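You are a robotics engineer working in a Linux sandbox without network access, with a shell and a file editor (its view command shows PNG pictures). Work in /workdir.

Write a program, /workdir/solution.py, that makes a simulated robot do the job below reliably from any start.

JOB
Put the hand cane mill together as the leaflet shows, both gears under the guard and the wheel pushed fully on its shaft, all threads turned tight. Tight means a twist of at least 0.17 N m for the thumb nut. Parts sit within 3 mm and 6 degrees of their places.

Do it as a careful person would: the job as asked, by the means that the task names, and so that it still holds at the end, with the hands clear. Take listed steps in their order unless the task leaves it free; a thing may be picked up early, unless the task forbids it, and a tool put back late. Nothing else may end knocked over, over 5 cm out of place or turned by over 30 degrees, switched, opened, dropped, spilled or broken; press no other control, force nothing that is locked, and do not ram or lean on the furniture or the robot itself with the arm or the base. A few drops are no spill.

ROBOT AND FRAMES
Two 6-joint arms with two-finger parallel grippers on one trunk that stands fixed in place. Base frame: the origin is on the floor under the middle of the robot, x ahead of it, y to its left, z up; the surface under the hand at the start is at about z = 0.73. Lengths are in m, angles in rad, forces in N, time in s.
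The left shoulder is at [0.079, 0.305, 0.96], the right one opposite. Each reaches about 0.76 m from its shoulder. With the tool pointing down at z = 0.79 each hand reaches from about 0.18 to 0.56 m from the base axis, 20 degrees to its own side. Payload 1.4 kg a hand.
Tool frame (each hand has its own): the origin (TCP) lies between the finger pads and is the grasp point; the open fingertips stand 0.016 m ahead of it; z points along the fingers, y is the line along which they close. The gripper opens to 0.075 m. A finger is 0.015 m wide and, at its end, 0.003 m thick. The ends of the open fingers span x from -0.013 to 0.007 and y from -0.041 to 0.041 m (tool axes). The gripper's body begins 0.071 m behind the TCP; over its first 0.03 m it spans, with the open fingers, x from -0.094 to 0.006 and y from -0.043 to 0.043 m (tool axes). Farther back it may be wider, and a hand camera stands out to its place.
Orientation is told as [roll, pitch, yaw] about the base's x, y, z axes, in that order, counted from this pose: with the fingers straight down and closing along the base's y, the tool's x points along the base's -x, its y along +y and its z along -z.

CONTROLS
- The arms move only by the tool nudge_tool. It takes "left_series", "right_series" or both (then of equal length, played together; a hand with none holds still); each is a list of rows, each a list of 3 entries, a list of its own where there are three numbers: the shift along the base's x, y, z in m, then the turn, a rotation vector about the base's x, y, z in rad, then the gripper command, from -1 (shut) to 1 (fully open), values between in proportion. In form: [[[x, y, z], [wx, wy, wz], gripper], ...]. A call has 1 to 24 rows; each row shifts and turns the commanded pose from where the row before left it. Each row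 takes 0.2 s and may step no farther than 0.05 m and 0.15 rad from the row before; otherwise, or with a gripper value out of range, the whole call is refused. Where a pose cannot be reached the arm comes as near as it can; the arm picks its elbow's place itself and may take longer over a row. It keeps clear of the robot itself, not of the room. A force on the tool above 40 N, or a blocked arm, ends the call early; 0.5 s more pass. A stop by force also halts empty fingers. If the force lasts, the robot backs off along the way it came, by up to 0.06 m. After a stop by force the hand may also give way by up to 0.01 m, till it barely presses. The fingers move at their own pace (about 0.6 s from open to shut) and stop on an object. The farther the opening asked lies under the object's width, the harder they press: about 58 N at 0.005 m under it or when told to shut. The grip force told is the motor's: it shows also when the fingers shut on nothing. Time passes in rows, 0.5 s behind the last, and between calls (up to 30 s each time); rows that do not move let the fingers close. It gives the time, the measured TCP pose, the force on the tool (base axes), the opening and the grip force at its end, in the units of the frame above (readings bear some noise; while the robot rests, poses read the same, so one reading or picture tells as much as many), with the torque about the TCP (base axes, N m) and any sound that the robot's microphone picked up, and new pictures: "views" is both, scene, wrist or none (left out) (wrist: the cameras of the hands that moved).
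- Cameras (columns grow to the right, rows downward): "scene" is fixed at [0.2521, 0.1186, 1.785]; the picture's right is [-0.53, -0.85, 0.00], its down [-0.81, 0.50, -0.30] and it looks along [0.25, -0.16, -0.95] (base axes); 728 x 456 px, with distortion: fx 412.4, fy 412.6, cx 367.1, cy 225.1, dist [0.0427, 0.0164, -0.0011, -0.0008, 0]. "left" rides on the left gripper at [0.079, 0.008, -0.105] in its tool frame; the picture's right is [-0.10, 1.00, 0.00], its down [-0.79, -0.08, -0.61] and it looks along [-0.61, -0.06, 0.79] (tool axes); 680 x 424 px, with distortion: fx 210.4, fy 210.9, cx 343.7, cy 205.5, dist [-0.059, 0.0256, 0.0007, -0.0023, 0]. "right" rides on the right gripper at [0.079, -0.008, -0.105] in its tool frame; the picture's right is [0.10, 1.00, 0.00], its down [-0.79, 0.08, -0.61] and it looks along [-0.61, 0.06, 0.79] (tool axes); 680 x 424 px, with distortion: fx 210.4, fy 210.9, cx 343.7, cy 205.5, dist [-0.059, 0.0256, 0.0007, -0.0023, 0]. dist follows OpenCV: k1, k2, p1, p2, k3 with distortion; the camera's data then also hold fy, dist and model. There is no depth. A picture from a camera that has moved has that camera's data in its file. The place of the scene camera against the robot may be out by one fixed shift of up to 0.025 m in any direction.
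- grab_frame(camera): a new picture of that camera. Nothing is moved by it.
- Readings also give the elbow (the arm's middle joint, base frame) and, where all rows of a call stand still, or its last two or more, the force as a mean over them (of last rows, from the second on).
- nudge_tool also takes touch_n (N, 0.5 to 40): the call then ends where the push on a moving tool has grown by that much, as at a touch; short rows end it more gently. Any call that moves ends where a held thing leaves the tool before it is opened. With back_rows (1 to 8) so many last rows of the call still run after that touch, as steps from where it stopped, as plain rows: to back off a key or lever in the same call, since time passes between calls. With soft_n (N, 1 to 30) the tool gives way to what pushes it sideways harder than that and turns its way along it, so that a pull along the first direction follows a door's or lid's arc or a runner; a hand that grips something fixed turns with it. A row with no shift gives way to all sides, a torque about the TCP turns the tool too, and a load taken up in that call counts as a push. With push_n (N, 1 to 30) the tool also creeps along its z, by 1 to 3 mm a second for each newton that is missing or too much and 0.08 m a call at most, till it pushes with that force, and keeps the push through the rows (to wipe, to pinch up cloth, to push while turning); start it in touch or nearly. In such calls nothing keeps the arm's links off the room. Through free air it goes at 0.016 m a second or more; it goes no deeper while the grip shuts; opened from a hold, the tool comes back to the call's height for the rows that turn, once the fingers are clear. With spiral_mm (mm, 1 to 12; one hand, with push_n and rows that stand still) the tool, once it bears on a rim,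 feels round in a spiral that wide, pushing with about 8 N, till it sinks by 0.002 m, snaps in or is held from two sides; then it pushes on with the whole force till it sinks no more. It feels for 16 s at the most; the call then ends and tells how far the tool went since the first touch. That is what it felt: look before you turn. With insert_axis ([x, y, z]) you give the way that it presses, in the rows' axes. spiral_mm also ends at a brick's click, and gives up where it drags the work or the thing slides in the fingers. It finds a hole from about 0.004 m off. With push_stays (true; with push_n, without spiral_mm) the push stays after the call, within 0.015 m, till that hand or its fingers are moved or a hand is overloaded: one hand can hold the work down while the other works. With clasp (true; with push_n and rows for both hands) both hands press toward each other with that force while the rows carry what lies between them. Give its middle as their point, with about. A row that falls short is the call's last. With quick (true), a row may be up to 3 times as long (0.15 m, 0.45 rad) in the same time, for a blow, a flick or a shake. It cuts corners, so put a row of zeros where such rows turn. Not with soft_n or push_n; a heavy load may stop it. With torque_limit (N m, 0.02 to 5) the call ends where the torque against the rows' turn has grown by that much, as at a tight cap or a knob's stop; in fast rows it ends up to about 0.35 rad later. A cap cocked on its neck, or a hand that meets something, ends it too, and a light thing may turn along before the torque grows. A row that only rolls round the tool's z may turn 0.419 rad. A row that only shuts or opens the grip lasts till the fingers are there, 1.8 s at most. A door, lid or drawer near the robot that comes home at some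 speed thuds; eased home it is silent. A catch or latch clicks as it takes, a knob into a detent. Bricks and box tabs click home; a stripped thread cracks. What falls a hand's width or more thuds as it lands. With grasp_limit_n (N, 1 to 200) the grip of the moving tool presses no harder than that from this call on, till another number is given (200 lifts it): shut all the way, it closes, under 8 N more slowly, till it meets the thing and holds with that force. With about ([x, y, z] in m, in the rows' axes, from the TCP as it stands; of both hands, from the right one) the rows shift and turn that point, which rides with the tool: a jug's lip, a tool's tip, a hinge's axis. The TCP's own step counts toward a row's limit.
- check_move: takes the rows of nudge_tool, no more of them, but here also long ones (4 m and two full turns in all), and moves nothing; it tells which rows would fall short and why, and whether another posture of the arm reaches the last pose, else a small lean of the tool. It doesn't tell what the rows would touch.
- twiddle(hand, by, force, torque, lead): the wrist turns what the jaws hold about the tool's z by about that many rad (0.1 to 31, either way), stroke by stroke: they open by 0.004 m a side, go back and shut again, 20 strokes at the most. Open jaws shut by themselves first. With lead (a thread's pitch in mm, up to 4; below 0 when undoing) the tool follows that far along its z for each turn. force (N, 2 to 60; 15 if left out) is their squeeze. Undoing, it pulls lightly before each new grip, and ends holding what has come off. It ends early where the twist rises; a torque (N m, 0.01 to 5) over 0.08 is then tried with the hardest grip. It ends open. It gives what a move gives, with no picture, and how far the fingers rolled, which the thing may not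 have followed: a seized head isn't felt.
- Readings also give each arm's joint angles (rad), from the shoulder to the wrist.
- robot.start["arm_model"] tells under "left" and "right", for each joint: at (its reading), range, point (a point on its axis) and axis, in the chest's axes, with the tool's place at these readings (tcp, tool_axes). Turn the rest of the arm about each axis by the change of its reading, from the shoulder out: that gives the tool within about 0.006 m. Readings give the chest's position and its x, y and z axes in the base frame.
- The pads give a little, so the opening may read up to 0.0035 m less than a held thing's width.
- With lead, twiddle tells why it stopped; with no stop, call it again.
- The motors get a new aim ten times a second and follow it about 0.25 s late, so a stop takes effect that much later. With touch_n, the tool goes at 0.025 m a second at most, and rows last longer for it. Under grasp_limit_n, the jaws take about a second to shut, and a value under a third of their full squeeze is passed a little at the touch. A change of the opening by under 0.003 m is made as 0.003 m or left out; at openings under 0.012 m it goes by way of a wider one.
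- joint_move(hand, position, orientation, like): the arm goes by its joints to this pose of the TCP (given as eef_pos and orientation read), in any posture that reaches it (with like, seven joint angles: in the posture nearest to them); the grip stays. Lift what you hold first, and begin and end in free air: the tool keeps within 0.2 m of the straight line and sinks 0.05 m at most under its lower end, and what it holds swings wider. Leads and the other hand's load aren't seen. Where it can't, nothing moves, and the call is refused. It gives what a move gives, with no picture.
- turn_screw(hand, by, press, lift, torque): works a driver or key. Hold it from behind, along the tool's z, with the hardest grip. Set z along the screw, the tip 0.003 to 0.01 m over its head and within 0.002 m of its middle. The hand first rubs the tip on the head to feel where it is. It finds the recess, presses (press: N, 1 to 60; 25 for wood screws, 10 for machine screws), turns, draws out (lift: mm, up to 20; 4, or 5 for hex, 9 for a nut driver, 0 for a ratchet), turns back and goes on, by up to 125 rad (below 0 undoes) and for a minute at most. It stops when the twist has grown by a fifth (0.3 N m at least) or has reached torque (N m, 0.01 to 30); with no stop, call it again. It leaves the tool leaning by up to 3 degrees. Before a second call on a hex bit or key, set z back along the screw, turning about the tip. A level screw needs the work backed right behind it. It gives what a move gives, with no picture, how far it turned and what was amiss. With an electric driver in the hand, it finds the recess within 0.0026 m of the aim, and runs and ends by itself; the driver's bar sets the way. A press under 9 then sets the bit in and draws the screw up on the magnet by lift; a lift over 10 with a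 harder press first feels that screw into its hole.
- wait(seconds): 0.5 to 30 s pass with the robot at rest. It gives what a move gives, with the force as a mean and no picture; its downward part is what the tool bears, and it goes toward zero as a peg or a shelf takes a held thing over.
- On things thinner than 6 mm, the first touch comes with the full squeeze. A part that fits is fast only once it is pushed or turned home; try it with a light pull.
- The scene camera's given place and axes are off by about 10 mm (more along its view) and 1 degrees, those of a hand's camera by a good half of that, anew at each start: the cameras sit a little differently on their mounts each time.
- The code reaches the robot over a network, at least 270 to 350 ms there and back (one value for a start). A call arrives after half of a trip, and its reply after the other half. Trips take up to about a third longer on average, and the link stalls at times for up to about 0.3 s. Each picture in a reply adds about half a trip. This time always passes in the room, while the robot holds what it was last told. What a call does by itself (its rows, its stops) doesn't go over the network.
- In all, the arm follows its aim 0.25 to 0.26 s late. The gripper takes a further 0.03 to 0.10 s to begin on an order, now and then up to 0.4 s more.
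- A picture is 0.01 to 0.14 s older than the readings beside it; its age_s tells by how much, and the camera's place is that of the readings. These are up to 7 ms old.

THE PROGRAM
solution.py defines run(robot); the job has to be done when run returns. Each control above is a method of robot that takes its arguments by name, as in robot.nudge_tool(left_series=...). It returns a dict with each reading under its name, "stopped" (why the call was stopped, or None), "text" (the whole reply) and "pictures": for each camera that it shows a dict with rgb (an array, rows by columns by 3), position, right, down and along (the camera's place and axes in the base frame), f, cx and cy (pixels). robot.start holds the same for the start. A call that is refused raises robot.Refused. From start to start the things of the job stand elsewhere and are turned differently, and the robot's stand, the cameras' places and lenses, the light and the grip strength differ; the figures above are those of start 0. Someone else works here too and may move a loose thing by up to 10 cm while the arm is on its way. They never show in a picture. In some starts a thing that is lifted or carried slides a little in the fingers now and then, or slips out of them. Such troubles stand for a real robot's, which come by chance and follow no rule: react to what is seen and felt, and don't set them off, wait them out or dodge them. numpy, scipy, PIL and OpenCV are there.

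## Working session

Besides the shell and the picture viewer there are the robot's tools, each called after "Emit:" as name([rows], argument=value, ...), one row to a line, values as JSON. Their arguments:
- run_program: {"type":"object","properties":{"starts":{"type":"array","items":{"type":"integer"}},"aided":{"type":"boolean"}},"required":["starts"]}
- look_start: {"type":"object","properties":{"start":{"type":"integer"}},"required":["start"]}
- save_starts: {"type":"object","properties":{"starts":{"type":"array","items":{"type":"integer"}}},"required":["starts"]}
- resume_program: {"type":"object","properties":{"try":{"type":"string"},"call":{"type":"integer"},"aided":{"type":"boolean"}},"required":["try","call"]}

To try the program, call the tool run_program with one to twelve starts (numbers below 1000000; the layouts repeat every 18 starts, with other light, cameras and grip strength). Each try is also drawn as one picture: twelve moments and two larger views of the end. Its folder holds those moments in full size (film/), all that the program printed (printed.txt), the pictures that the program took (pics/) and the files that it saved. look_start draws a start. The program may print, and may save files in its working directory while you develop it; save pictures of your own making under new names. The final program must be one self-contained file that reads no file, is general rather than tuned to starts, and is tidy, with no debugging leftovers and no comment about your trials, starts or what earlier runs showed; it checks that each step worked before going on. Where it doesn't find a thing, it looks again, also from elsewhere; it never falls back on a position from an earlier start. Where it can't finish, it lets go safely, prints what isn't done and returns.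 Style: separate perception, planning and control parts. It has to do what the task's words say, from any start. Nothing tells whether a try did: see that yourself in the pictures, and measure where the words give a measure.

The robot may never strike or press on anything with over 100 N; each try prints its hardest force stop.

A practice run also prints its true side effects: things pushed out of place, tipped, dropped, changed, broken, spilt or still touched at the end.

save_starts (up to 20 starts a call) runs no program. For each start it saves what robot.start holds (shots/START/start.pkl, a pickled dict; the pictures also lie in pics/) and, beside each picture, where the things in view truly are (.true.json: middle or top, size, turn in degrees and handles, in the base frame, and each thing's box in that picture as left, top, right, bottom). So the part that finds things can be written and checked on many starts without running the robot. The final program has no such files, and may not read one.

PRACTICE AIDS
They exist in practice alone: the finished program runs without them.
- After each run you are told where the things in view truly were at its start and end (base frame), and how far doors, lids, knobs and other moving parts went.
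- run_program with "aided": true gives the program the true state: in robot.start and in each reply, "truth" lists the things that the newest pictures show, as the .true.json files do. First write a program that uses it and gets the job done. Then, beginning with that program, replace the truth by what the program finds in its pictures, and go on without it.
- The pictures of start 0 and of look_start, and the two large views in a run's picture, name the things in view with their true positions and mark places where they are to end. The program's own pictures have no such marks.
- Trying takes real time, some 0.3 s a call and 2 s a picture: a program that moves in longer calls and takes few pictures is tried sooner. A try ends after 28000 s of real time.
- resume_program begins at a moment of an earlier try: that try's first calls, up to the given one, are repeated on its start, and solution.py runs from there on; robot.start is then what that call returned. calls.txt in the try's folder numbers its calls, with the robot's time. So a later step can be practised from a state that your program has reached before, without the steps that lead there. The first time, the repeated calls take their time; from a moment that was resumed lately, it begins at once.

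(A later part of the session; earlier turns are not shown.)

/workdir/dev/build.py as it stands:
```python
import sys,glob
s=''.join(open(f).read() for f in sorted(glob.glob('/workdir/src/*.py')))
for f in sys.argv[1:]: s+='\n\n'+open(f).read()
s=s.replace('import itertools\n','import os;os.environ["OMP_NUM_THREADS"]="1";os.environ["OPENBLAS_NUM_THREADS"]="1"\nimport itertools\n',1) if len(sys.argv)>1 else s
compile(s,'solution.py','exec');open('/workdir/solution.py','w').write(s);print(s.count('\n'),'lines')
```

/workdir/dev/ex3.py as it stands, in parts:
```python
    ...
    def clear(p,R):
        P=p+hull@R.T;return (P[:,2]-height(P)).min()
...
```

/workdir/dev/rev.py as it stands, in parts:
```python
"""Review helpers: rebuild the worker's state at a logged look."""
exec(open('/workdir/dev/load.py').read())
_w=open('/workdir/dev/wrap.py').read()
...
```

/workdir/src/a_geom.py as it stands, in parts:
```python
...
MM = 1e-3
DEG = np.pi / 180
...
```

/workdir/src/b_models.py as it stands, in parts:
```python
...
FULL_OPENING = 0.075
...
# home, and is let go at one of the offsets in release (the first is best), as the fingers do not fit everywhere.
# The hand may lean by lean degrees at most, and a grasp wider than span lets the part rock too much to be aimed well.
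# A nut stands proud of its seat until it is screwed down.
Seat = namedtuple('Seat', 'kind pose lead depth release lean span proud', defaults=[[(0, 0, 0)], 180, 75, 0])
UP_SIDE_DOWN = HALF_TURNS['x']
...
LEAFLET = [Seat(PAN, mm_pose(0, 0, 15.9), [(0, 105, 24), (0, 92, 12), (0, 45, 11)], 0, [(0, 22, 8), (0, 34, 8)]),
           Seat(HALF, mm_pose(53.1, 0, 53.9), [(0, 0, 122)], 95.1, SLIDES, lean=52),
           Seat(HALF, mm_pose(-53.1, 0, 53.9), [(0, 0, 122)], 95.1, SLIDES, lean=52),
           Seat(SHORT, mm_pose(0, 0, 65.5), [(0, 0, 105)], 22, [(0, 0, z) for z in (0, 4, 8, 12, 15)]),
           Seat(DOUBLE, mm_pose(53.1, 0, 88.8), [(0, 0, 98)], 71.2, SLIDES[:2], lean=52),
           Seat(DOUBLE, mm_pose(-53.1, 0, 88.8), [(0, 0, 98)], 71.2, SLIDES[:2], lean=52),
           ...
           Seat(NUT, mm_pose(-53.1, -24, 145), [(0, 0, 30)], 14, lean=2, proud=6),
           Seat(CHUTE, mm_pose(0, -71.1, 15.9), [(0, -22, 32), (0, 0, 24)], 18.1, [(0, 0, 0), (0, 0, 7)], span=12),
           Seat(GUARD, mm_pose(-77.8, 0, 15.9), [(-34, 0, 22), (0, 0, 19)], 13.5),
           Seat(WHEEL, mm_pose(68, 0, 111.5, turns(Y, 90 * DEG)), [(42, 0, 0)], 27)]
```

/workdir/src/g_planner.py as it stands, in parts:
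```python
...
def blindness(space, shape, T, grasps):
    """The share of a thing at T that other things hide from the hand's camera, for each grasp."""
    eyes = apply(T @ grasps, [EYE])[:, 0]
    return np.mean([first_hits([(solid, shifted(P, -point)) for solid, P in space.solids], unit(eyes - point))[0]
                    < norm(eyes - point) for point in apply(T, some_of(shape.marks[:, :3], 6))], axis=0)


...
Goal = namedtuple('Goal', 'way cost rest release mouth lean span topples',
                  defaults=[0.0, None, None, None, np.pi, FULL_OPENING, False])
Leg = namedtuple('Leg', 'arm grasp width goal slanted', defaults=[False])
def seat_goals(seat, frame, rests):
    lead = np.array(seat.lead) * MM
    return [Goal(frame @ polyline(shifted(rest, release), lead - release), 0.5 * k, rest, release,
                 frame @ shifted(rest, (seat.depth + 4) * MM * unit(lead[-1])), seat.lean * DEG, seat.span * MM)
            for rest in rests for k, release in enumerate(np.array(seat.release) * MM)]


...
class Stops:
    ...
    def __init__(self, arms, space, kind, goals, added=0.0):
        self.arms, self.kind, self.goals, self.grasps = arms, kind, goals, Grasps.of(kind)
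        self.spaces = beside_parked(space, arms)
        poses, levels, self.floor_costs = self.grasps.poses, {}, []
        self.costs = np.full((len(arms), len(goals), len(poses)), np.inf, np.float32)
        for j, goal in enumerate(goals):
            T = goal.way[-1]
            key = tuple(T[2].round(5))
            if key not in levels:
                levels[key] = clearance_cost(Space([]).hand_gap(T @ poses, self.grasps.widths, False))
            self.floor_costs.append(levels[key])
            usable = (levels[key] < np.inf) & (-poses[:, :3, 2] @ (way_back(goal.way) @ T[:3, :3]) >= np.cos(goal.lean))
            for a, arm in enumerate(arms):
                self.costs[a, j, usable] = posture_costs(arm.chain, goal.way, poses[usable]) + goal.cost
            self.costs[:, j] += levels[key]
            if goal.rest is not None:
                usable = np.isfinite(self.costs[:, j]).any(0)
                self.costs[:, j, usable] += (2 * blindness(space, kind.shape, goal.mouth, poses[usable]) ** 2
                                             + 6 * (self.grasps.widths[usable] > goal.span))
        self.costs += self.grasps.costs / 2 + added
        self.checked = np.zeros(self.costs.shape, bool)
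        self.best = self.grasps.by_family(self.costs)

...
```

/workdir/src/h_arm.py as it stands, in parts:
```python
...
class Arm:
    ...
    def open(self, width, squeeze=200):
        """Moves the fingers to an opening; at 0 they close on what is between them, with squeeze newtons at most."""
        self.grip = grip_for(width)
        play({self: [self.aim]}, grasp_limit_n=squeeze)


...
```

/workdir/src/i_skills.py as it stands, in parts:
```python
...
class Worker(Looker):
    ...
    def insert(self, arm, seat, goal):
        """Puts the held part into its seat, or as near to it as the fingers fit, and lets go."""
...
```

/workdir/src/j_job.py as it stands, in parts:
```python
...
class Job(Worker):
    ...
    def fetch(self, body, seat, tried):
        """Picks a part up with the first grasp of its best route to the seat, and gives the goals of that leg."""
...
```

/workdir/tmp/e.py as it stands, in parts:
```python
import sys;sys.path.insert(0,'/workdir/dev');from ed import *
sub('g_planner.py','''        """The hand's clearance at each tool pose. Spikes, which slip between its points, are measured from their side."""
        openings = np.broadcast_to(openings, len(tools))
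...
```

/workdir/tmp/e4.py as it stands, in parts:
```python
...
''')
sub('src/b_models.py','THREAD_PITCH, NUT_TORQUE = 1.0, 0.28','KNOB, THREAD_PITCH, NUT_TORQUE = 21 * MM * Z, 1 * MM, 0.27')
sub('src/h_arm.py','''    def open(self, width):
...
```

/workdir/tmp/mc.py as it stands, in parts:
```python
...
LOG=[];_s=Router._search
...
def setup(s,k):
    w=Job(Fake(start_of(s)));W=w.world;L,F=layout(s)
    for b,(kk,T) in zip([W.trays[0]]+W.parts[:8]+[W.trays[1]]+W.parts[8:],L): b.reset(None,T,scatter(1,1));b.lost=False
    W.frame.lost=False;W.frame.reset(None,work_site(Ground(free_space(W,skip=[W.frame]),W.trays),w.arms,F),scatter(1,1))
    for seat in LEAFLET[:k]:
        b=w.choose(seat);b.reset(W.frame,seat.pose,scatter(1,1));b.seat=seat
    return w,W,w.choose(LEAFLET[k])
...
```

```bash
cd /workdir; for d in runs/029_* runs/030_* runs/031_* runs/033_* runs/036_*; do l=$(grep TRUTH $d/log.txt | tail -1); echo "$d $(echo "$l" | grep -o 'han\[[^]]*\]t[0-9]*') $(echo "$l" | grep -o 'lon\[[^]]*\]') $(grep 'pick hand_wheel' $d/log.txt | tail -1 | cut -c1-90)"; done
```

```text
runs/029_start22 han[ 96   2 112]t90 lon[  6   1 112] 1289    pick hand_wheel17 right w18 g[47.9  2.4 48.5] z[ 70 -40 -59] seat 
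runs/029_start23 han[ 96   1 112]t90 lon[  6   1 112] 1809    pick hand_wheel17 right w25 g[-4.5  0.  24.5] z[ 74   0 -67] seat 
runs/029_start25 han[ 96   1 112]t90 lon[  6   1 112] 1457    pick hand_wheel17 right w25 g[-0.9  3.4 25.4] z[ 15 -57 -81] seat 
runs/029_start26 han[ 96   1 112]t90  1264    pick hand_wheel17 right w25 g[-2.   3.5 25. ] z[ 33 -58 -74] seat 
runs/029_start27 han[ 96   1 112]t90 lon[  6   1 112] 1258    pick hand_wheel17 right w25 g[-4.5  0.  24.5] z[ 74   0 -67] seat 
runs/029_start28 han[ 95   0 112]t90 lon[  6   0 112] 1413    pick hand_wheel17 right w25 g[-2.   3.5 25. ] z[ 33 -58 -74] seat 
runs/029_start30 han[ 96   0 112]t90 lon[  7   1 112] 1477    pick hand_wheel17 right w25 g[-2.   3.5 25. ] z[ 33 -58 -74] seat 
runs/029_start34 han[ 95   1 112]t90 lon[  6   1 112] 1402    pick hand_wheel17 right w25 g[-2.   3.5 25. ] z[ 33 -58 -74] seat 
runs/029_start37 han[ 96   1 112]t90 lon[  6   0 112] 1259    pick hand_wheel17 right w25 g[-4.5  0.  24.5] z[ 74   0 -67] seat 
runs/030_start38 han[ 96   1 111]t90 lon[  6   0 112] 1270    pick hand_wheel17 right w25 g[ 2.2  3.9 24.5] z[-37 -64 -67] seat 
runs/030_start39 han[ 96   0 112]t90 lon[  6   0 112] 1317    pick hand_wheel17 right w25 g[-2.   3.5 25. ] z[ 33 -58 -74] seat 
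runs/030_start41  lon[  7  -1 112] 
runs/030_start42   
runs/030_start43 han[ 95   0 112]t90 lon[  6   1 112] 1567    pick hand_wheel17 right w25 g[-4.5  0.  24.5] z[ 74   0 -67] seat 
runs/030_start50 han[ 96   0 112]t90 lon[  6   0 112] 1355    pick hand_wheel17 right w18 g[47.6  2.6 48. ] z[ 75 -43 -50] seat 
runs/030_start51 han[ 96   0 112]t90 lon[  6   0 112] 1416    pick hand_wheel17 right w25 g[-2.   3.5 25. ] z[ 33 -58 -74] seat 
runs/030_start54 han[ 97   0 111]t90 lon[  6   0 112] 1354    pick hand_wheel17 right w25 g[ 2.2  3.9 24.5] z[-37 -64 -67] seat 
runs/030_start55 han[ 96   0 112]t90 lon[  6   0 112] 1348    pick hand_wheel17 right w25 g[-4.5  0.  24.5] z[ 74   0 -67] seat 
runs/031_start41 han[ 96   1 112]t90 lon[  6   0 112] 1465    pick hand_wheel17 right w25 g[-0.9  3.4 25.4] z[ 15 -57 -81] seat 
runs/031_start42   
runs/031_start43 han[ 96   0 112]t90 lon[  6   0 112] 1652    pick hand_wheel17 right w25 g[-4.5  0.  24.5] z[ 74   0 -67] seat 
runs/031_start51 han[ 96   0 112]t90 lon[  6   0 112] 1386    pick hand_wheel17 right w25 g[-2.   3.5 25. ] z[ 33 -58 -74] seat 
runs/031_start56 han[ 96   1 111]t90 lon[  6   0 112] 1234    pick hand_wheel17 right w25 g[ 2.2  3.9 24.5] z[-37 -64 -67] seat 
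runs/031_start58 han[ 96   2 112]t90 lon[  7   1 112] 1345    pick hand_wheel17 right w25 g[-2.   3.5 22.5] z[ 33 -58 -74] seat 
runs/031_start60 han[ 96   1 112]t90 lon[  6   0 112] 1473    pick hand_wheel17 right w25 g[ 2.2  3.9 24.5] z[-37 -64 -67] seat 
runs/031_start63 han[ 96   1 112]t90 lon[  7   0 112] 1336    pick hand_wheel17 right w25 g[-4.5  0.  24.5] z[ 74   0 -67] seat 
runs/031_start65 han[ 96   1 112]t90 lon[  6   1 112] 1396    pick hand_wheel17 right w25 g[-2.   3.5 25. ] z[ 33 -58 -74] seat 
runs/033_start36 han[ 96   0 112]t89 lon[  7   1 112] 1419    pick hand_wheel17 right w25 g[ 2.2  3.9 24.5] z[-37 -64 -67] seat 
runs/033_start42 han[ 96   0 112]t90 lon[  6   0 112] 1427    pick hand_wheel17 right w25 g[-2.   3.5 25. ] z[ 33 -58 -74] seat 
runs/033_start44   
runs/033_start46 han[ 96   3 112]t90 lon[  6   2 112] 1447    pick hand_wheel17 right w25 g[-2.   3.5 25. ] z[ 33 -58 -74] seat 
runs/033_start48 han[ 96   1 112]t90 lon[  6   2 112] 1496    pick hand_wheel17 right w25 g[-2.   3.5 25. ] z[ 33 -58 -74] seat 
runs/033_start49  lon[  6   0 112] 
runs/033_start52 han[ 96   1 112]t90 lon[  7   1 112] 1304    pick hand_wheel17 right w25 g[-4.5  0.  24.5] z[ 74   0 -67] seat 
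runs/033_start57 han[ 96   1 112]t90 lon[  7   1 112] 1250    pick hand_wheel17 right w25 g[-2.   3.5 25. ] z[ 33 -58 -74] seat 
runs/033_start73 han[ 96   2 112]t90 lon[  7   1 112] 1231    pick hand_wheel17 right w25 g[-4.5  0.  24.5] z[ 74   0 -67] seat 
runs/036_start44 han[ 96   1 112]t90 lon[  6   0 112] 1447    pick hand_wheel17 right w25 g[-2.   3.5 25. ] z[ 33 -58 -74] seat 
runs/036_start62 han[ 96   1 112]t90 lon[  6   1 112] 1463    pick hand_wheel17 right w25 g[-2.   3.5 25. ] z[ 33 -58 -74] seat 
runs/036_start64 han[ 96   3 112]t90 lon[  6   0 112] 1369    pick hand_wheel17 right w25 g[-2.   3.5 25. ] z[ 33 -58 -74] seat 
runs/036_start66 han[ 96   1 112]t90 lon[  6   0 112] 1442    pick hand_wheel17 right w25 g[-2.   3.5 25. ] z[ 33 -58 -74] seat 
runs/036_start67 han[ 96   1 112]t90 lon[  7   1 112] 1286    pick hand_wheel17 right w25 g[-2.   3.5 25. ] z[ 33 -58 -74] seat 
runs/036_start68 han[ 98   0 112]t90 lon[  6   0 112] 1323    pick hand_wheel17 right w18 g[47.6  2.6 48. ] z[ 75 -43 -50] seat 
runs/036_start71 han[ 96   1 112]t90 lon[  6   0 112] 1377    pick hand_wheel17 right w25 g[-2.   3.5 25. ] z[ 33 -58 -74] seat 
runs/036_start75 han[ 96   1 111]t90 lon[  6   1 112] 1521    pick hand_wheel17 right w25 g[-2.   3.5 22.5] z[ 33 -58 -74] seat 
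runs/036_start91 han[ 96   0 112]t90 lon[  6   0 112] 1297    pick hand_wheel17 right w25 g[-4.5  0.  24.5] z[ 74   0 -67] seat 
```

```bash
cd /workdir; cat > tmp/edit_span.py <<'EOF'
import sys;sys.path.insert(0,'/workdir/dev');from ed import *
sub('b_models.py',"""# The hand may lean by lean degrees at most, and a grasp wider than span lets the part rock too much to be aimed well.
# A nut stands proud of its seat until it is screwed down.
Seat = namedtuple('Seat', 'kind pose lead depth release lean span proud', defaults=[[(0, 0, 0)], 180, 75, 0])""",
"""# The hand may lean by lean degrees at most. A grasp whose width is not within span lets the part rock as it goes in.
# A nut stands proud of its seat until it is screwed down.
Seat = namedtuple('Seat', 'kind pose lead depth release lean span proud', defaults=[[(0, 0, 0)], 180, (0, 75), 0])""")
sub('b_models.py',"18.1, [(0, 0, 0), (0, 0, 7)], span=12),","18.1, [(0, 0, 0), (0, 0, 7)],\n                span=(0, 12)),")
sub('b_models.py',"[(42, 0, 0)], 27)]","[(42, 0, 0)], 27, span=(20, 75))]")
sub('g_planner.py',"defaults=[0.0, None, None, None, np.pi, FULL_OPENING, False])","defaults=[0.0, None, None, None, np.pi, None, False])")
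sub('g_planner.py',"""    lead = np.array(seat.lead) * MM
    return [Goal(frame""","""    lead, span = np.array(seat.lead) * MM, np.array(seat.span) * MM
    return [Goal(frame""")
sub('g_planner.py',"seat.lean * DEG, seat.span * MM)","seat.lean * DEG, span)")
sub('g_planner.py',"""                self.costs[:, j, usable] += (2 * blindness(space, kind.shape, goal.mouth, poses[usable]) ** 2
                                             + 6 * (self.grasps.widths[usable] > goal.span))""",
"""                rocking = (self.grasps.widths[usable] < goal.span[0]) | (self.grasps.widths[usable] > goal.span[1])
                self.costs[:, j, usable] += 2 * blindness(space, kind.shape, goal.mouth, poses[usable]) ** 2 + 6 * rocking""")
EOF
python tmp/edit_span.py; grep -n "span" src/*.py | grep -v c_vision; awk 'length>120{print FILENAME": "FNR}' src/*.py; cat dev/rev.py | head -30
```

```text
src/b_models.py:209:# The hand may lean by lean degrees at most. A grasp whose width is not within span lets the part rock as it goes in.
src/b_models.py:211:Seat = namedtuple('Seat', 'kind pose lead depth release lean span proud', defaults=[[(0, 0, 0)], 180, (0, 75), 0])
src/b_models.py:230:                span=(0, 12)),
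src/b_models.py:232:           Seat(WHEEL, mm_pose(68, 0, 111.5, turns(Y, 90 * DEG)), [(42, 0, 0)], 27, span=(20, 75))]
src/g_planner.py:341:Goal = namedtuple('Goal', 'way cost rest release mouth lean span topples',
src/g_planner.py:347:    lead, span = np.array(seat.lead) * MM, np.array(seat.span) * MM
src/g_planner.py:349:                 frame @ shifted(rest, (seat.depth + 4) * MM * unit(lead[-1])), seat.lean * DEG, span)
src/g_planner.py:407:                rocking = (self.grasps.widths[usable] < goal.span[0]) | (self.grasps.widths[usable] > goal.span[1])
src/g_planner.py: 408
"""Review helpers: rebuild the worker's state at a logged look."""
exec(open('/workdir/dev/load.py').read())
_w=open('/workdir/dev/wrap.py').read()
exec(_w[_w.index('def state(w)'):_w.index('def checkpoint')])
from PIL import Image
class Fake:
    def __init__(s,start): s.start=start
class Rev:
    def __init__(s,run):
        s.dir=sorted(glob.glob(f'/workdir/runs/{run}*'))[0];s.L=pickle.load(open(s.dir+'/log.pkl','rb'));s.w=Job(Fake(s.L['start']));s.W=s.w.world
        s.looks=[r for r in s.L['rows'] if r['kind']=='look'];s.moves=[r for r in s.L['rows'] if r['kind']!='look']
        s.files={}
        if run[:3]<'020':
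            for r in s.looks: r['state']['old']=1
        for f in glob.glob(s.dir+'/pics/*.json'):
            if 'true' not in f: s.files[tuple(np.round(json.load(open(f))['position'],4))+(round(json.load(open(f)).get('age_s',0),3),)]=f[:-4]+'png'
    def at(s,call,name=None):
        r=s.row=[r for r in s.looks if r['call']<=call and name in (None,r['name'])][-1];restore(s.w,r['state']);m=r['meta']
        f=s.files[tuple(np.round(m['position'],4))+(round(m.get('age_s',0),3),)];s.file=f
        s.pic=Picture(dict(m,rgb=np.array(Image.open(f).convert('RGB'))));s.name=r['name']
        return s.W.view(r['name'],s.pic)
    def show(s,call,body=None,size=(170,120),z=4,only=True,raw=False):
        v=s.at(call)
        if body is None: return draw(v,1.5)
        b=s.W.bodies[body] if isinstance(body,int) else body
        u=v.picture.project(apply(inv(v.camera)@b.pose,b.kind.shape.middle) if isinstance(b,Body) else apply(inv(v.camera),b));u=np.array([679,423])-u if v.picture.width==680 else u
        x0=int(np.clip(u[0]-size[0]/2,0,v.picture.width-size[0]));y0=int(np.clip(u[1]-size[1]/2,0,v.picture.height-size[1]))
        return draw(v._replace(solids=[]) if raw else v,z,(x0,y0,x0+size[0],y0+size[1]))
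    def rel(s,call):
        """Parts near the frame: estimate and truth of the middle in the frame's axes."""
```

```bash
cd /workdir; cat > tmp/edit_span2.py <<'EOF'
import sys;sys.path.insert(0,'/workdir/dev');from ed import *
sub('g_planner.py',"""                rocking = (self.grasps.widths[usable] < goal.span[0]) | (self.grasps.widths[usable] > goal.span[1])
                self.costs[:, j, usable] += 2 * blindness(space, kind.shape, goal.mouth, poses[usable]) ** 2 + 6 * rocking""",
"""                widths = self.grasps.widths[usable]
                self.costs[:, j, usable] += (2 * blindness(space, kind.shape, goal.mouth, poses[usable]) ** 2
                                             + 6 * ((widths < goal.span[0]) | (widths > goal.span[1])))""")
EOF
python tmp/edit_span2.py; awk 'length>120{print FILENAME": "FNR}' src/*.py; cat dev/load.py; cat > tmp/wheelroutes.py <<'EOF'
import sys;sys.argv=['x','0','0']
src=open('/workdir/tmp/mc.py').read().split("if __name__")[0];exec(src)
for s in starts:
    for k in (14,):
        w,W,b=setup(s,k);got=[];w.pick=lambda b,leg,lift:got.append(leg);w.read_shaft=lambda:0;LOG.clear();t=time.process_time()
        w.fetch(b,LEAFLET[k],[]);l=got[0]
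        print(s,k,l.arm.side,'w%.0f'%(l.width*1e3),'seat' if l.goal.rest is not None else 'table',[(a,round(float(c),1)) for a,c in LOG],'t%.0f'%(time.process_time()-t),flush=True)
EOF
python tmp/wheelroutes.py
```

```text
import os;os.environ["OMP_NUM_THREADS"]="1";os.environ["OPENBLAS_NUM_THREADS"]="1"
import glob,pickle,json,time,sys,os
def source(upto='z'): return ''.join(open(f).read() for f in sorted(glob.glob('/workdir/src/*.py')) if os.path.basename(f)[0]<=upto)
for _f in sorted(glob.glob('/workdir/src/*.py')): exec(compile(open(_f).read(),_f,'exec'))
np.set_printoptions(precision=2,suppress=True,linewidth=170)
U6=np.r_[[1e3]*3,[1/DEG]*3]
def start_of(s): return pickle.load(open(f'/workdir/shots/{s}/start.pkl','rb'))
def truth_of(s): return json.load(open(glob.glob(f'/workdir/shots/{s}/pics/*scene*.true.json')[0]))['things']
def grid(ims,cols,out='/workdir/tmp/a.png'):
    H=max(i.shape[0] for i in ims);W=max(i.shape[1] for i in ims)
    ims=[cv2.copyMakeBorder(i,0,H-i.shape[0],0,W-i.shape[1],0) for i in ims]
    while len(ims)%cols: ims.append(np.zeros_like(ims[0]))
    cv2.imwrite(out,np.vstack([np.hstack(ims[i:i+cols]) for i in range(0,len(ims),cols)]))
KINDS={'cane mill frame':FRAME,'juice pan':PAN,'half bearing':HALF,'double bearing':DOUBLE,'short roller':SHORT,'long roller':LONG,'gear guard':GUARD,'mill top plate':PLATE,'hand wheel':WHEEL,'feed chute':CHUTE,'thumb nut':NUT}
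def layout(s):
    T=truth_of(s);g=lambda n:[t for t in T if t['name']==n]
    out=[]
    for tray,n,k,dy in((LEFT_TRAY,'juice pan',PAN,0),(RIGHT_TRAY,'mill top plate',PLATE,0)):
        t=g(n)[0];P=flat_pose(*t['centre'][:2],TABLE+.006,t['yaw']*DEG)@inv([p for kk,p in KIT[tray] if kk is k][0]);out.append([tray,P]);out+=[[kk,P@p] for kk,p in KIT[tray]]
    t=g('feed chute')[0]
    if t['tilt']>10: [o for o in out if o[0] is CHUTE][0][1]=flat_pose(*t['centre'][:2],t['foot_top_z'][0],t['yaw']*DEG)@CHUTE.beds[2]
    hs=[o for o in out if o[0] is HALF][1:]
    for t in g('half bearing'):
        if t['tilt']<10 and min(norm(o[1][:2,3]-t['centre'][:2]) for o in hs)>.01: out[1][1]=flat_pose(*t['centre'],t['yaw']*DEG)
    t=g('cane mill frame')[0]
    return out,flat_pose(*t['centre'][:2],TABLE,t['yaw']*DEG)
def draw(view,s=2,roi=None,gamma=0.75,only=None):
    pic=view.picture;im=(255*(pic.rgb[...,::-1]/255.)**gamma).astype(np.uint8);flip=pic.width==680
    if flip: im=im[::-1,::-1]
    x0,y0,x1,y1=roi or (0,0,pic.width,pic.height)
    im=cv2.resize(np.ascontiguousarray(im[y0:y1,x0:x1]),None,fx=s,fy=s,interpolation=cv2.INTER_CUBIC);sc=in_camera(view)
    for (own,_,_),(sh,T) in zip(view.solids,sc):
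        if sh in ARM_LINKS or sh is PALM or sh is CAMERA_STALK or (only and own not in only): continue
        o=Outline(pic,sh,T,SAME,sc,spacing=1.5 if s>1.5 else 2.5,most=5000)
        if o.count<2: continue
        c=Matches([o],np.zeros((6,6)),False).match(np.zeros(6),0.8)[1]
        for u,cc in zip(o.pixels,c):
            if flip:u=np.array([679,423])-u
            u=(u-[x0,y0]+0.5)*s-0.5
            cv2.circle(im,(int(u[0]*16),int(u[1]*16)),14 if s>2.5 else 10,(0,255,0) if cc>0.5 else (255,0,255),-1,cv2.LINE_AA,4)
    return im
def given(d): return pose(d['position'],orthonormal(np.c_[d['right'],d['down'],d['along']]))
0 14 right w25 seat [('R', 1.1)] t2
1 14 right w25 seat [('R', 0.8)] t0
2 14 right w25 seat [('R', 1.1)] t0
3 14 right w25 table [('R', 9.7), ('RR', 4.8)] t2
4 14 right w18 table [('R', 10.7), ('RR', 8.7)] t1
5 14 right w25 seat [('R', 0.8)] t0
6 14 right w25 seat [('R', 1.5)] t0
7 14 right w25 seat [('R', 0.8)] t0
8 14 right w25 table [('R', 9.7), ('RR', 4.8)] t2
9 14 right w25 seat [('R', 0.8)] t0
10 14 right w18 table [('R', 10.7), ('RR', 8.4)] t1
11 14 right w25 seat [('R', 1.3)] t0
12 14 right w25 seat [('R', 1.4)] t0
13 14 right w25 seat [('R', 1.6)] t0
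14 14 right w18 table [('R', 11.1), ('RR', 9.8)] t1
15 14 right w25 seat [('R', 1.2)] t0
16 14 right w25 seat [('R', 1.7)] t0
17 14 right w25 seat [('R', 1.2)] t0
```

```bash
cd /workdir; python dev/build.py; python dev/lint.py | tail -20; awk 'length>120{print FILENAME": "FNR}' solution.py; wc solution.py; grep -n -i -E "truth|start [0-9]|trial|earlier run|debug|TODO|open\(f|pickle|\.json|imwrite|np\.save|layout [0-9]" solution.py | head; grep -n "print(" solution.py; sed -n 1,45p solution.py
```

```text
3101 lines
unused local along in edge_score
unused local eye in edge_score
unused local chest in __init__
unused local links in arm_gap
unused local worth in viewpoints
unused local pad in __init__
unused local depth in __init__
unused local eyes in blindness
unused local lead in seat_goals
unused local span in seat_goals
unused local tippy in table_goals
unused local heights in hanging_goals
unused local studs in work_site
unused local goal in carrying_legs
unused local ends in pushing_pose
unused local time in glide_together
unused local view in _turn_frame_right
unused: []
unknown attrs: {'JOINTS', 'CORNER', 'LEAST_REACH', 'MOST_TRIM', 'LEG_COST', 'DEVIATIONS', 'STIFFNESS', 'CELL'}
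long lines: 0 of 3101
  3101  19313 160172 solution.py
2353:                    arm.open(FULL_OPENING)
2358:                arm.open(FULL_OPENING)
3087:                arm.open(FULL_OPENING)
2712:            print(f'No look from the side: {trouble}.')
2897:            print(f'Trying again: {trouble}.')
3098:        print(f'Giving up: {trouble}.')
3101:    print(f'Not put in: {", ".join(job.undone())}.' if job.undone() else 'The mill is put together.')
"""Puts the hand cane mill together with two soft arms, guided by models fitted to the cameras' pictures."""
import itertools
from collections import Counter, namedtuple
from functools import cached_property

import cv2
import numpy as np
from scipy.ndimage import map_coordinates
from scipy.spatial import ConvexHull, cKDTree
from scipy.spatial.transform import Rotation

# ======================================================================================
# Geometry
# ======================================================================================
MM = 1e-3
DEG = np.pi / 180
X, Y, Z = np.eye(3)
SAME = np.eye(4)
TOOL_DOWN = np.diag([-1.0, 1.0, -1.0])
TABLE = 0.73
NEAR_EDGE = 0.18
FAR_ENOUGH = 0.024


def norm(v):
    return np.linalg.norm(v, axis=-1)


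def unit(v):
    return v / (norm(v)[..., None] + 1e-12)


def ramp(value, low, high):
    return np.clip((value - low) / (high - low), 0, 1)


def wrap(angle, period=2 * np.pi):
    return (angle + period / 2) % period - period / 2


def skew(v):
    return np.array([[0, -v[2], v[1]], [v[2], 0, -v[0]], [-v[1], v[0], 0]])


def rot(vector):
```

```bash
cd /workdir; grep -n "^ *#" solution.py | grep -v "=====" | cut -c1-170; sed -n 37,160p src/j_job.py
```

```text
13:# Geometry
148:# Convex solids are given by their corners, in millimetres.
302:# Models of the kit, of the robot and of the job (millimetres)
384:# The fingers close along axis on the centre, which lies shallow nearer to their tips than the middle of the pads.
459:# The trays' compartments: where the parts are looked for first.
469:# The hand, in the tool's frame. A finger is given by its sections: z, front x, back x, inner y, outer y.
505:# The leaflet: each part's seat in the frame. A part comes in by way of lead, meets the seat's mouth depth before it is
506:# home, and is let go at one of the offsets in release (the first is best), as the fingers do not fit everywhere.
507:# The hand may lean by lean degrees at most. A grasp whose width is not within span lets the part rock as it goes in.
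508:# A nut stands proud of its seat until it is screwed down.
534:# Perception: pictures, and the fitting of models to their edges
770:# Kinematics
864:# Perception: one joint estimate of the arms' errors, the cameras' places and the things' poses
1009:# Perception: searching the pictures for things
1139:# Perception: what is known of the room
1411:# Planning: free space
1641:# Planning: grasps and regrasps
1746:# A goal is a way of a thing to where it is let go. If it is a seat, rest is where the thing belongs in the frame and
1747:# mouth is its pose as it meets the seat. If it topples, the thing does not stay as it is let go.
2079:# Control: moving the arms
2309:# Control: looking
2483:# Control: picking, placing, pushing and turning
2828:# The job
class Job(Worker):
    """Goes through the leaflet, step by step."""

    def __init__(self, robot):
        super().__init__(robot)
        self.vain_searches, self.last_trouble = Counter(), ''

    def choose(self, seat):
        """The spare part that best suits a seat: the right way up, and on the seat's side."""
        world = self.world
        side = np.sign((world.frame.pose[:3, :3] @ seat.pose[:3, 3])[1])
        spare = [body for body in world.parts if body.kind is seat.kind and not body.seat]
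        return max(spare, key=lambda body: body.pose[2, 2] * seat.pose[2, 2] + side * body.pose[1, 3] - 9 * body.lost)

    def goals(self, seat, twins):
        """The ways into a seat. The wheel's hole has to line up with the flats of its shaft."""
        rests = self.world.shaft.local @ ON_SHAFT if seat.kind is WHEEL else seat.pose @ twins
        return seat_goals(seat, self.world.frame.pose, rests)

    def spots(self, body, count=10):
        return Ground(free_space(self.world, skip=[body]), self.world.trays).spots(body.kind.shape.radius, count)

    def find_strays(self):
        """Looks for whatever has gone from its place, so that the hands keep clear of it."""
        self.get_free()
        if self.world.frame.lost:
            self.locate_frame()
        for body in self.world.parts:
            if body.lost and self.vain_searches[body] < 2 and not any(arm.load for arm in self.arms):
                self.vain_searches[body] += 1
                self.locate(body)
                del self.vain_searches[body]

    def recover(self, trouble):
        """Notes what has slipped out of the hands."""
        if str(trouble) != self.last_trouble:
            print(f'Trying again: {trouble}.')
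        self.last_trouble = str(trouble)
        for arm in self.arms:
            if arm.emptied:
                arm.load.lost = True
                self.world.release(arm.load)
                self.look(arm.side)

    def empty_hands(self):
        for arm in self.arms:
            if arm.load:
                self.deliver(arm)

    def clear_way(self, mover, way):
        """Sets aside a loose part that lies in the way of another thing. Tells whether it has moved one."""
        world, swept = self.world, [(mover.kind.shape, T) for T in way]
        for body in world.parts:
            if body is mover or body.seat or body.lost or not is_in_way(body, mover.kind.shape, way):
                continue
            kind, space = body.kind, free_space(world, skip=[body])
            goals = table_goals(kind, Ground(space.plus(swept), world.trays).spots(kind.shape.radius + 0.035, 10))
            lift = lifting_way(space, kind.shape, body.pose, [])
            leg = goals and Router(self.arms, space, kind, lift, goals, []).first_leg()
            if leg:
                self.pick(body, leg, lift)
                self.deliver(leg.arm, None, [leg.goal] + goals)
                return True
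        return False

    def place_frame(self):
        """Stands the frame where the hands reach all round it."""
        world, frame = self.world, self.world.frame
        for attempt in range(14):
            try:
                self.get_free()
                self.empty_hands()
                self.find_strays()
                space = free_space(world, skip=[frame])
                floor = Ground(space, world.trays)
                site = work_site(floor, self.arms, frame.pose)
                step = step_between(frame.pose, site)
                if max(norm(step[:2]) / 0.011, abs(step[5]) / (4 * DEG)) < max(attempt / 3.5, 1):
                    return
                path = frame_path(floor, frame.pose, site)
                if attempt < 6 and self.clear_way(frame, path):
                    continue
                legs = carrying_legs(self.arms, space, path)
                if legs is None:
                    raise Trouble('the hands cannot carry the frame')
                self.carry_frame(legs)
            except Trouble as trouble:
                self.recover(trouble)
        raise Trouble('the frame could not be stood in front of the robot')

    def fetch(self, body, seat, tried):
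        """Picks a part up with the first grasp of its best route to the seat, and gives the goals of that leg."""
        if seat.kind is WHEEL:
            self.read_shaft()
        frame, poses, space = self.world.frame, Grasps.of(body.kind).poses, free_space(self.world, skip=[body])
        shunned = sum(1.5 * np.exp(-(norm((poses - grasp)[:, :3].reshape(-1, 12)) / 0.6) ** 2) for grasp in tried)
        leads, shift = np.array(seat.lead) * MM, deviation(frame, body, seat).shift
        leads = leads[norm(leads) > norm(shift) + 5 * MM] - shift
        lift = lifting_way(space, body.kind.shape, body.pose, leads @ frame.pose[:3, :3].T)

        def legs():
            ways_in, few = self.goals(seat, SAME[None]), self.spots(body)
            ways_up = righting_goals(NUT, body.pose, few) if body.kind is NUT else []
            for goals, spots in ((ways_up, few), (ways_in, few), (ways_in, self.spots(body, 36))):
                yield goals and Router(self.arms, space, body.kind, lift, goals, spots, shunned).first_leg()
            yield slanted_leg(self.arms, space, body.kind, lift)

        leg = next(filter(None, legs()), None)
        if leg is None:
            body.lost = True
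            raise Trouble(f'there is no way to bring the {body.kind.name} to its seat')
        tried.append(leg.grasp)
        self.pick(body, leg, lift)
        return [leg.goal] if leg.goal else []

    def deliver(self, arm, seat=None, planned=()):
        """Takes the held part to the planned goal or, if the grasp has changed too much, to the next best."""
        body, kind, width = arm.load, arm.load.kind, arm.tool.opening + PAD_GIVE
        space, grasp = free_space(self.world, arm.tool), inv(body.local)

        def choices():
            if planned and not body.lost:
                yield kind, planned
                yield kind, self.goals(seat, kind.twins) if seat else []
```

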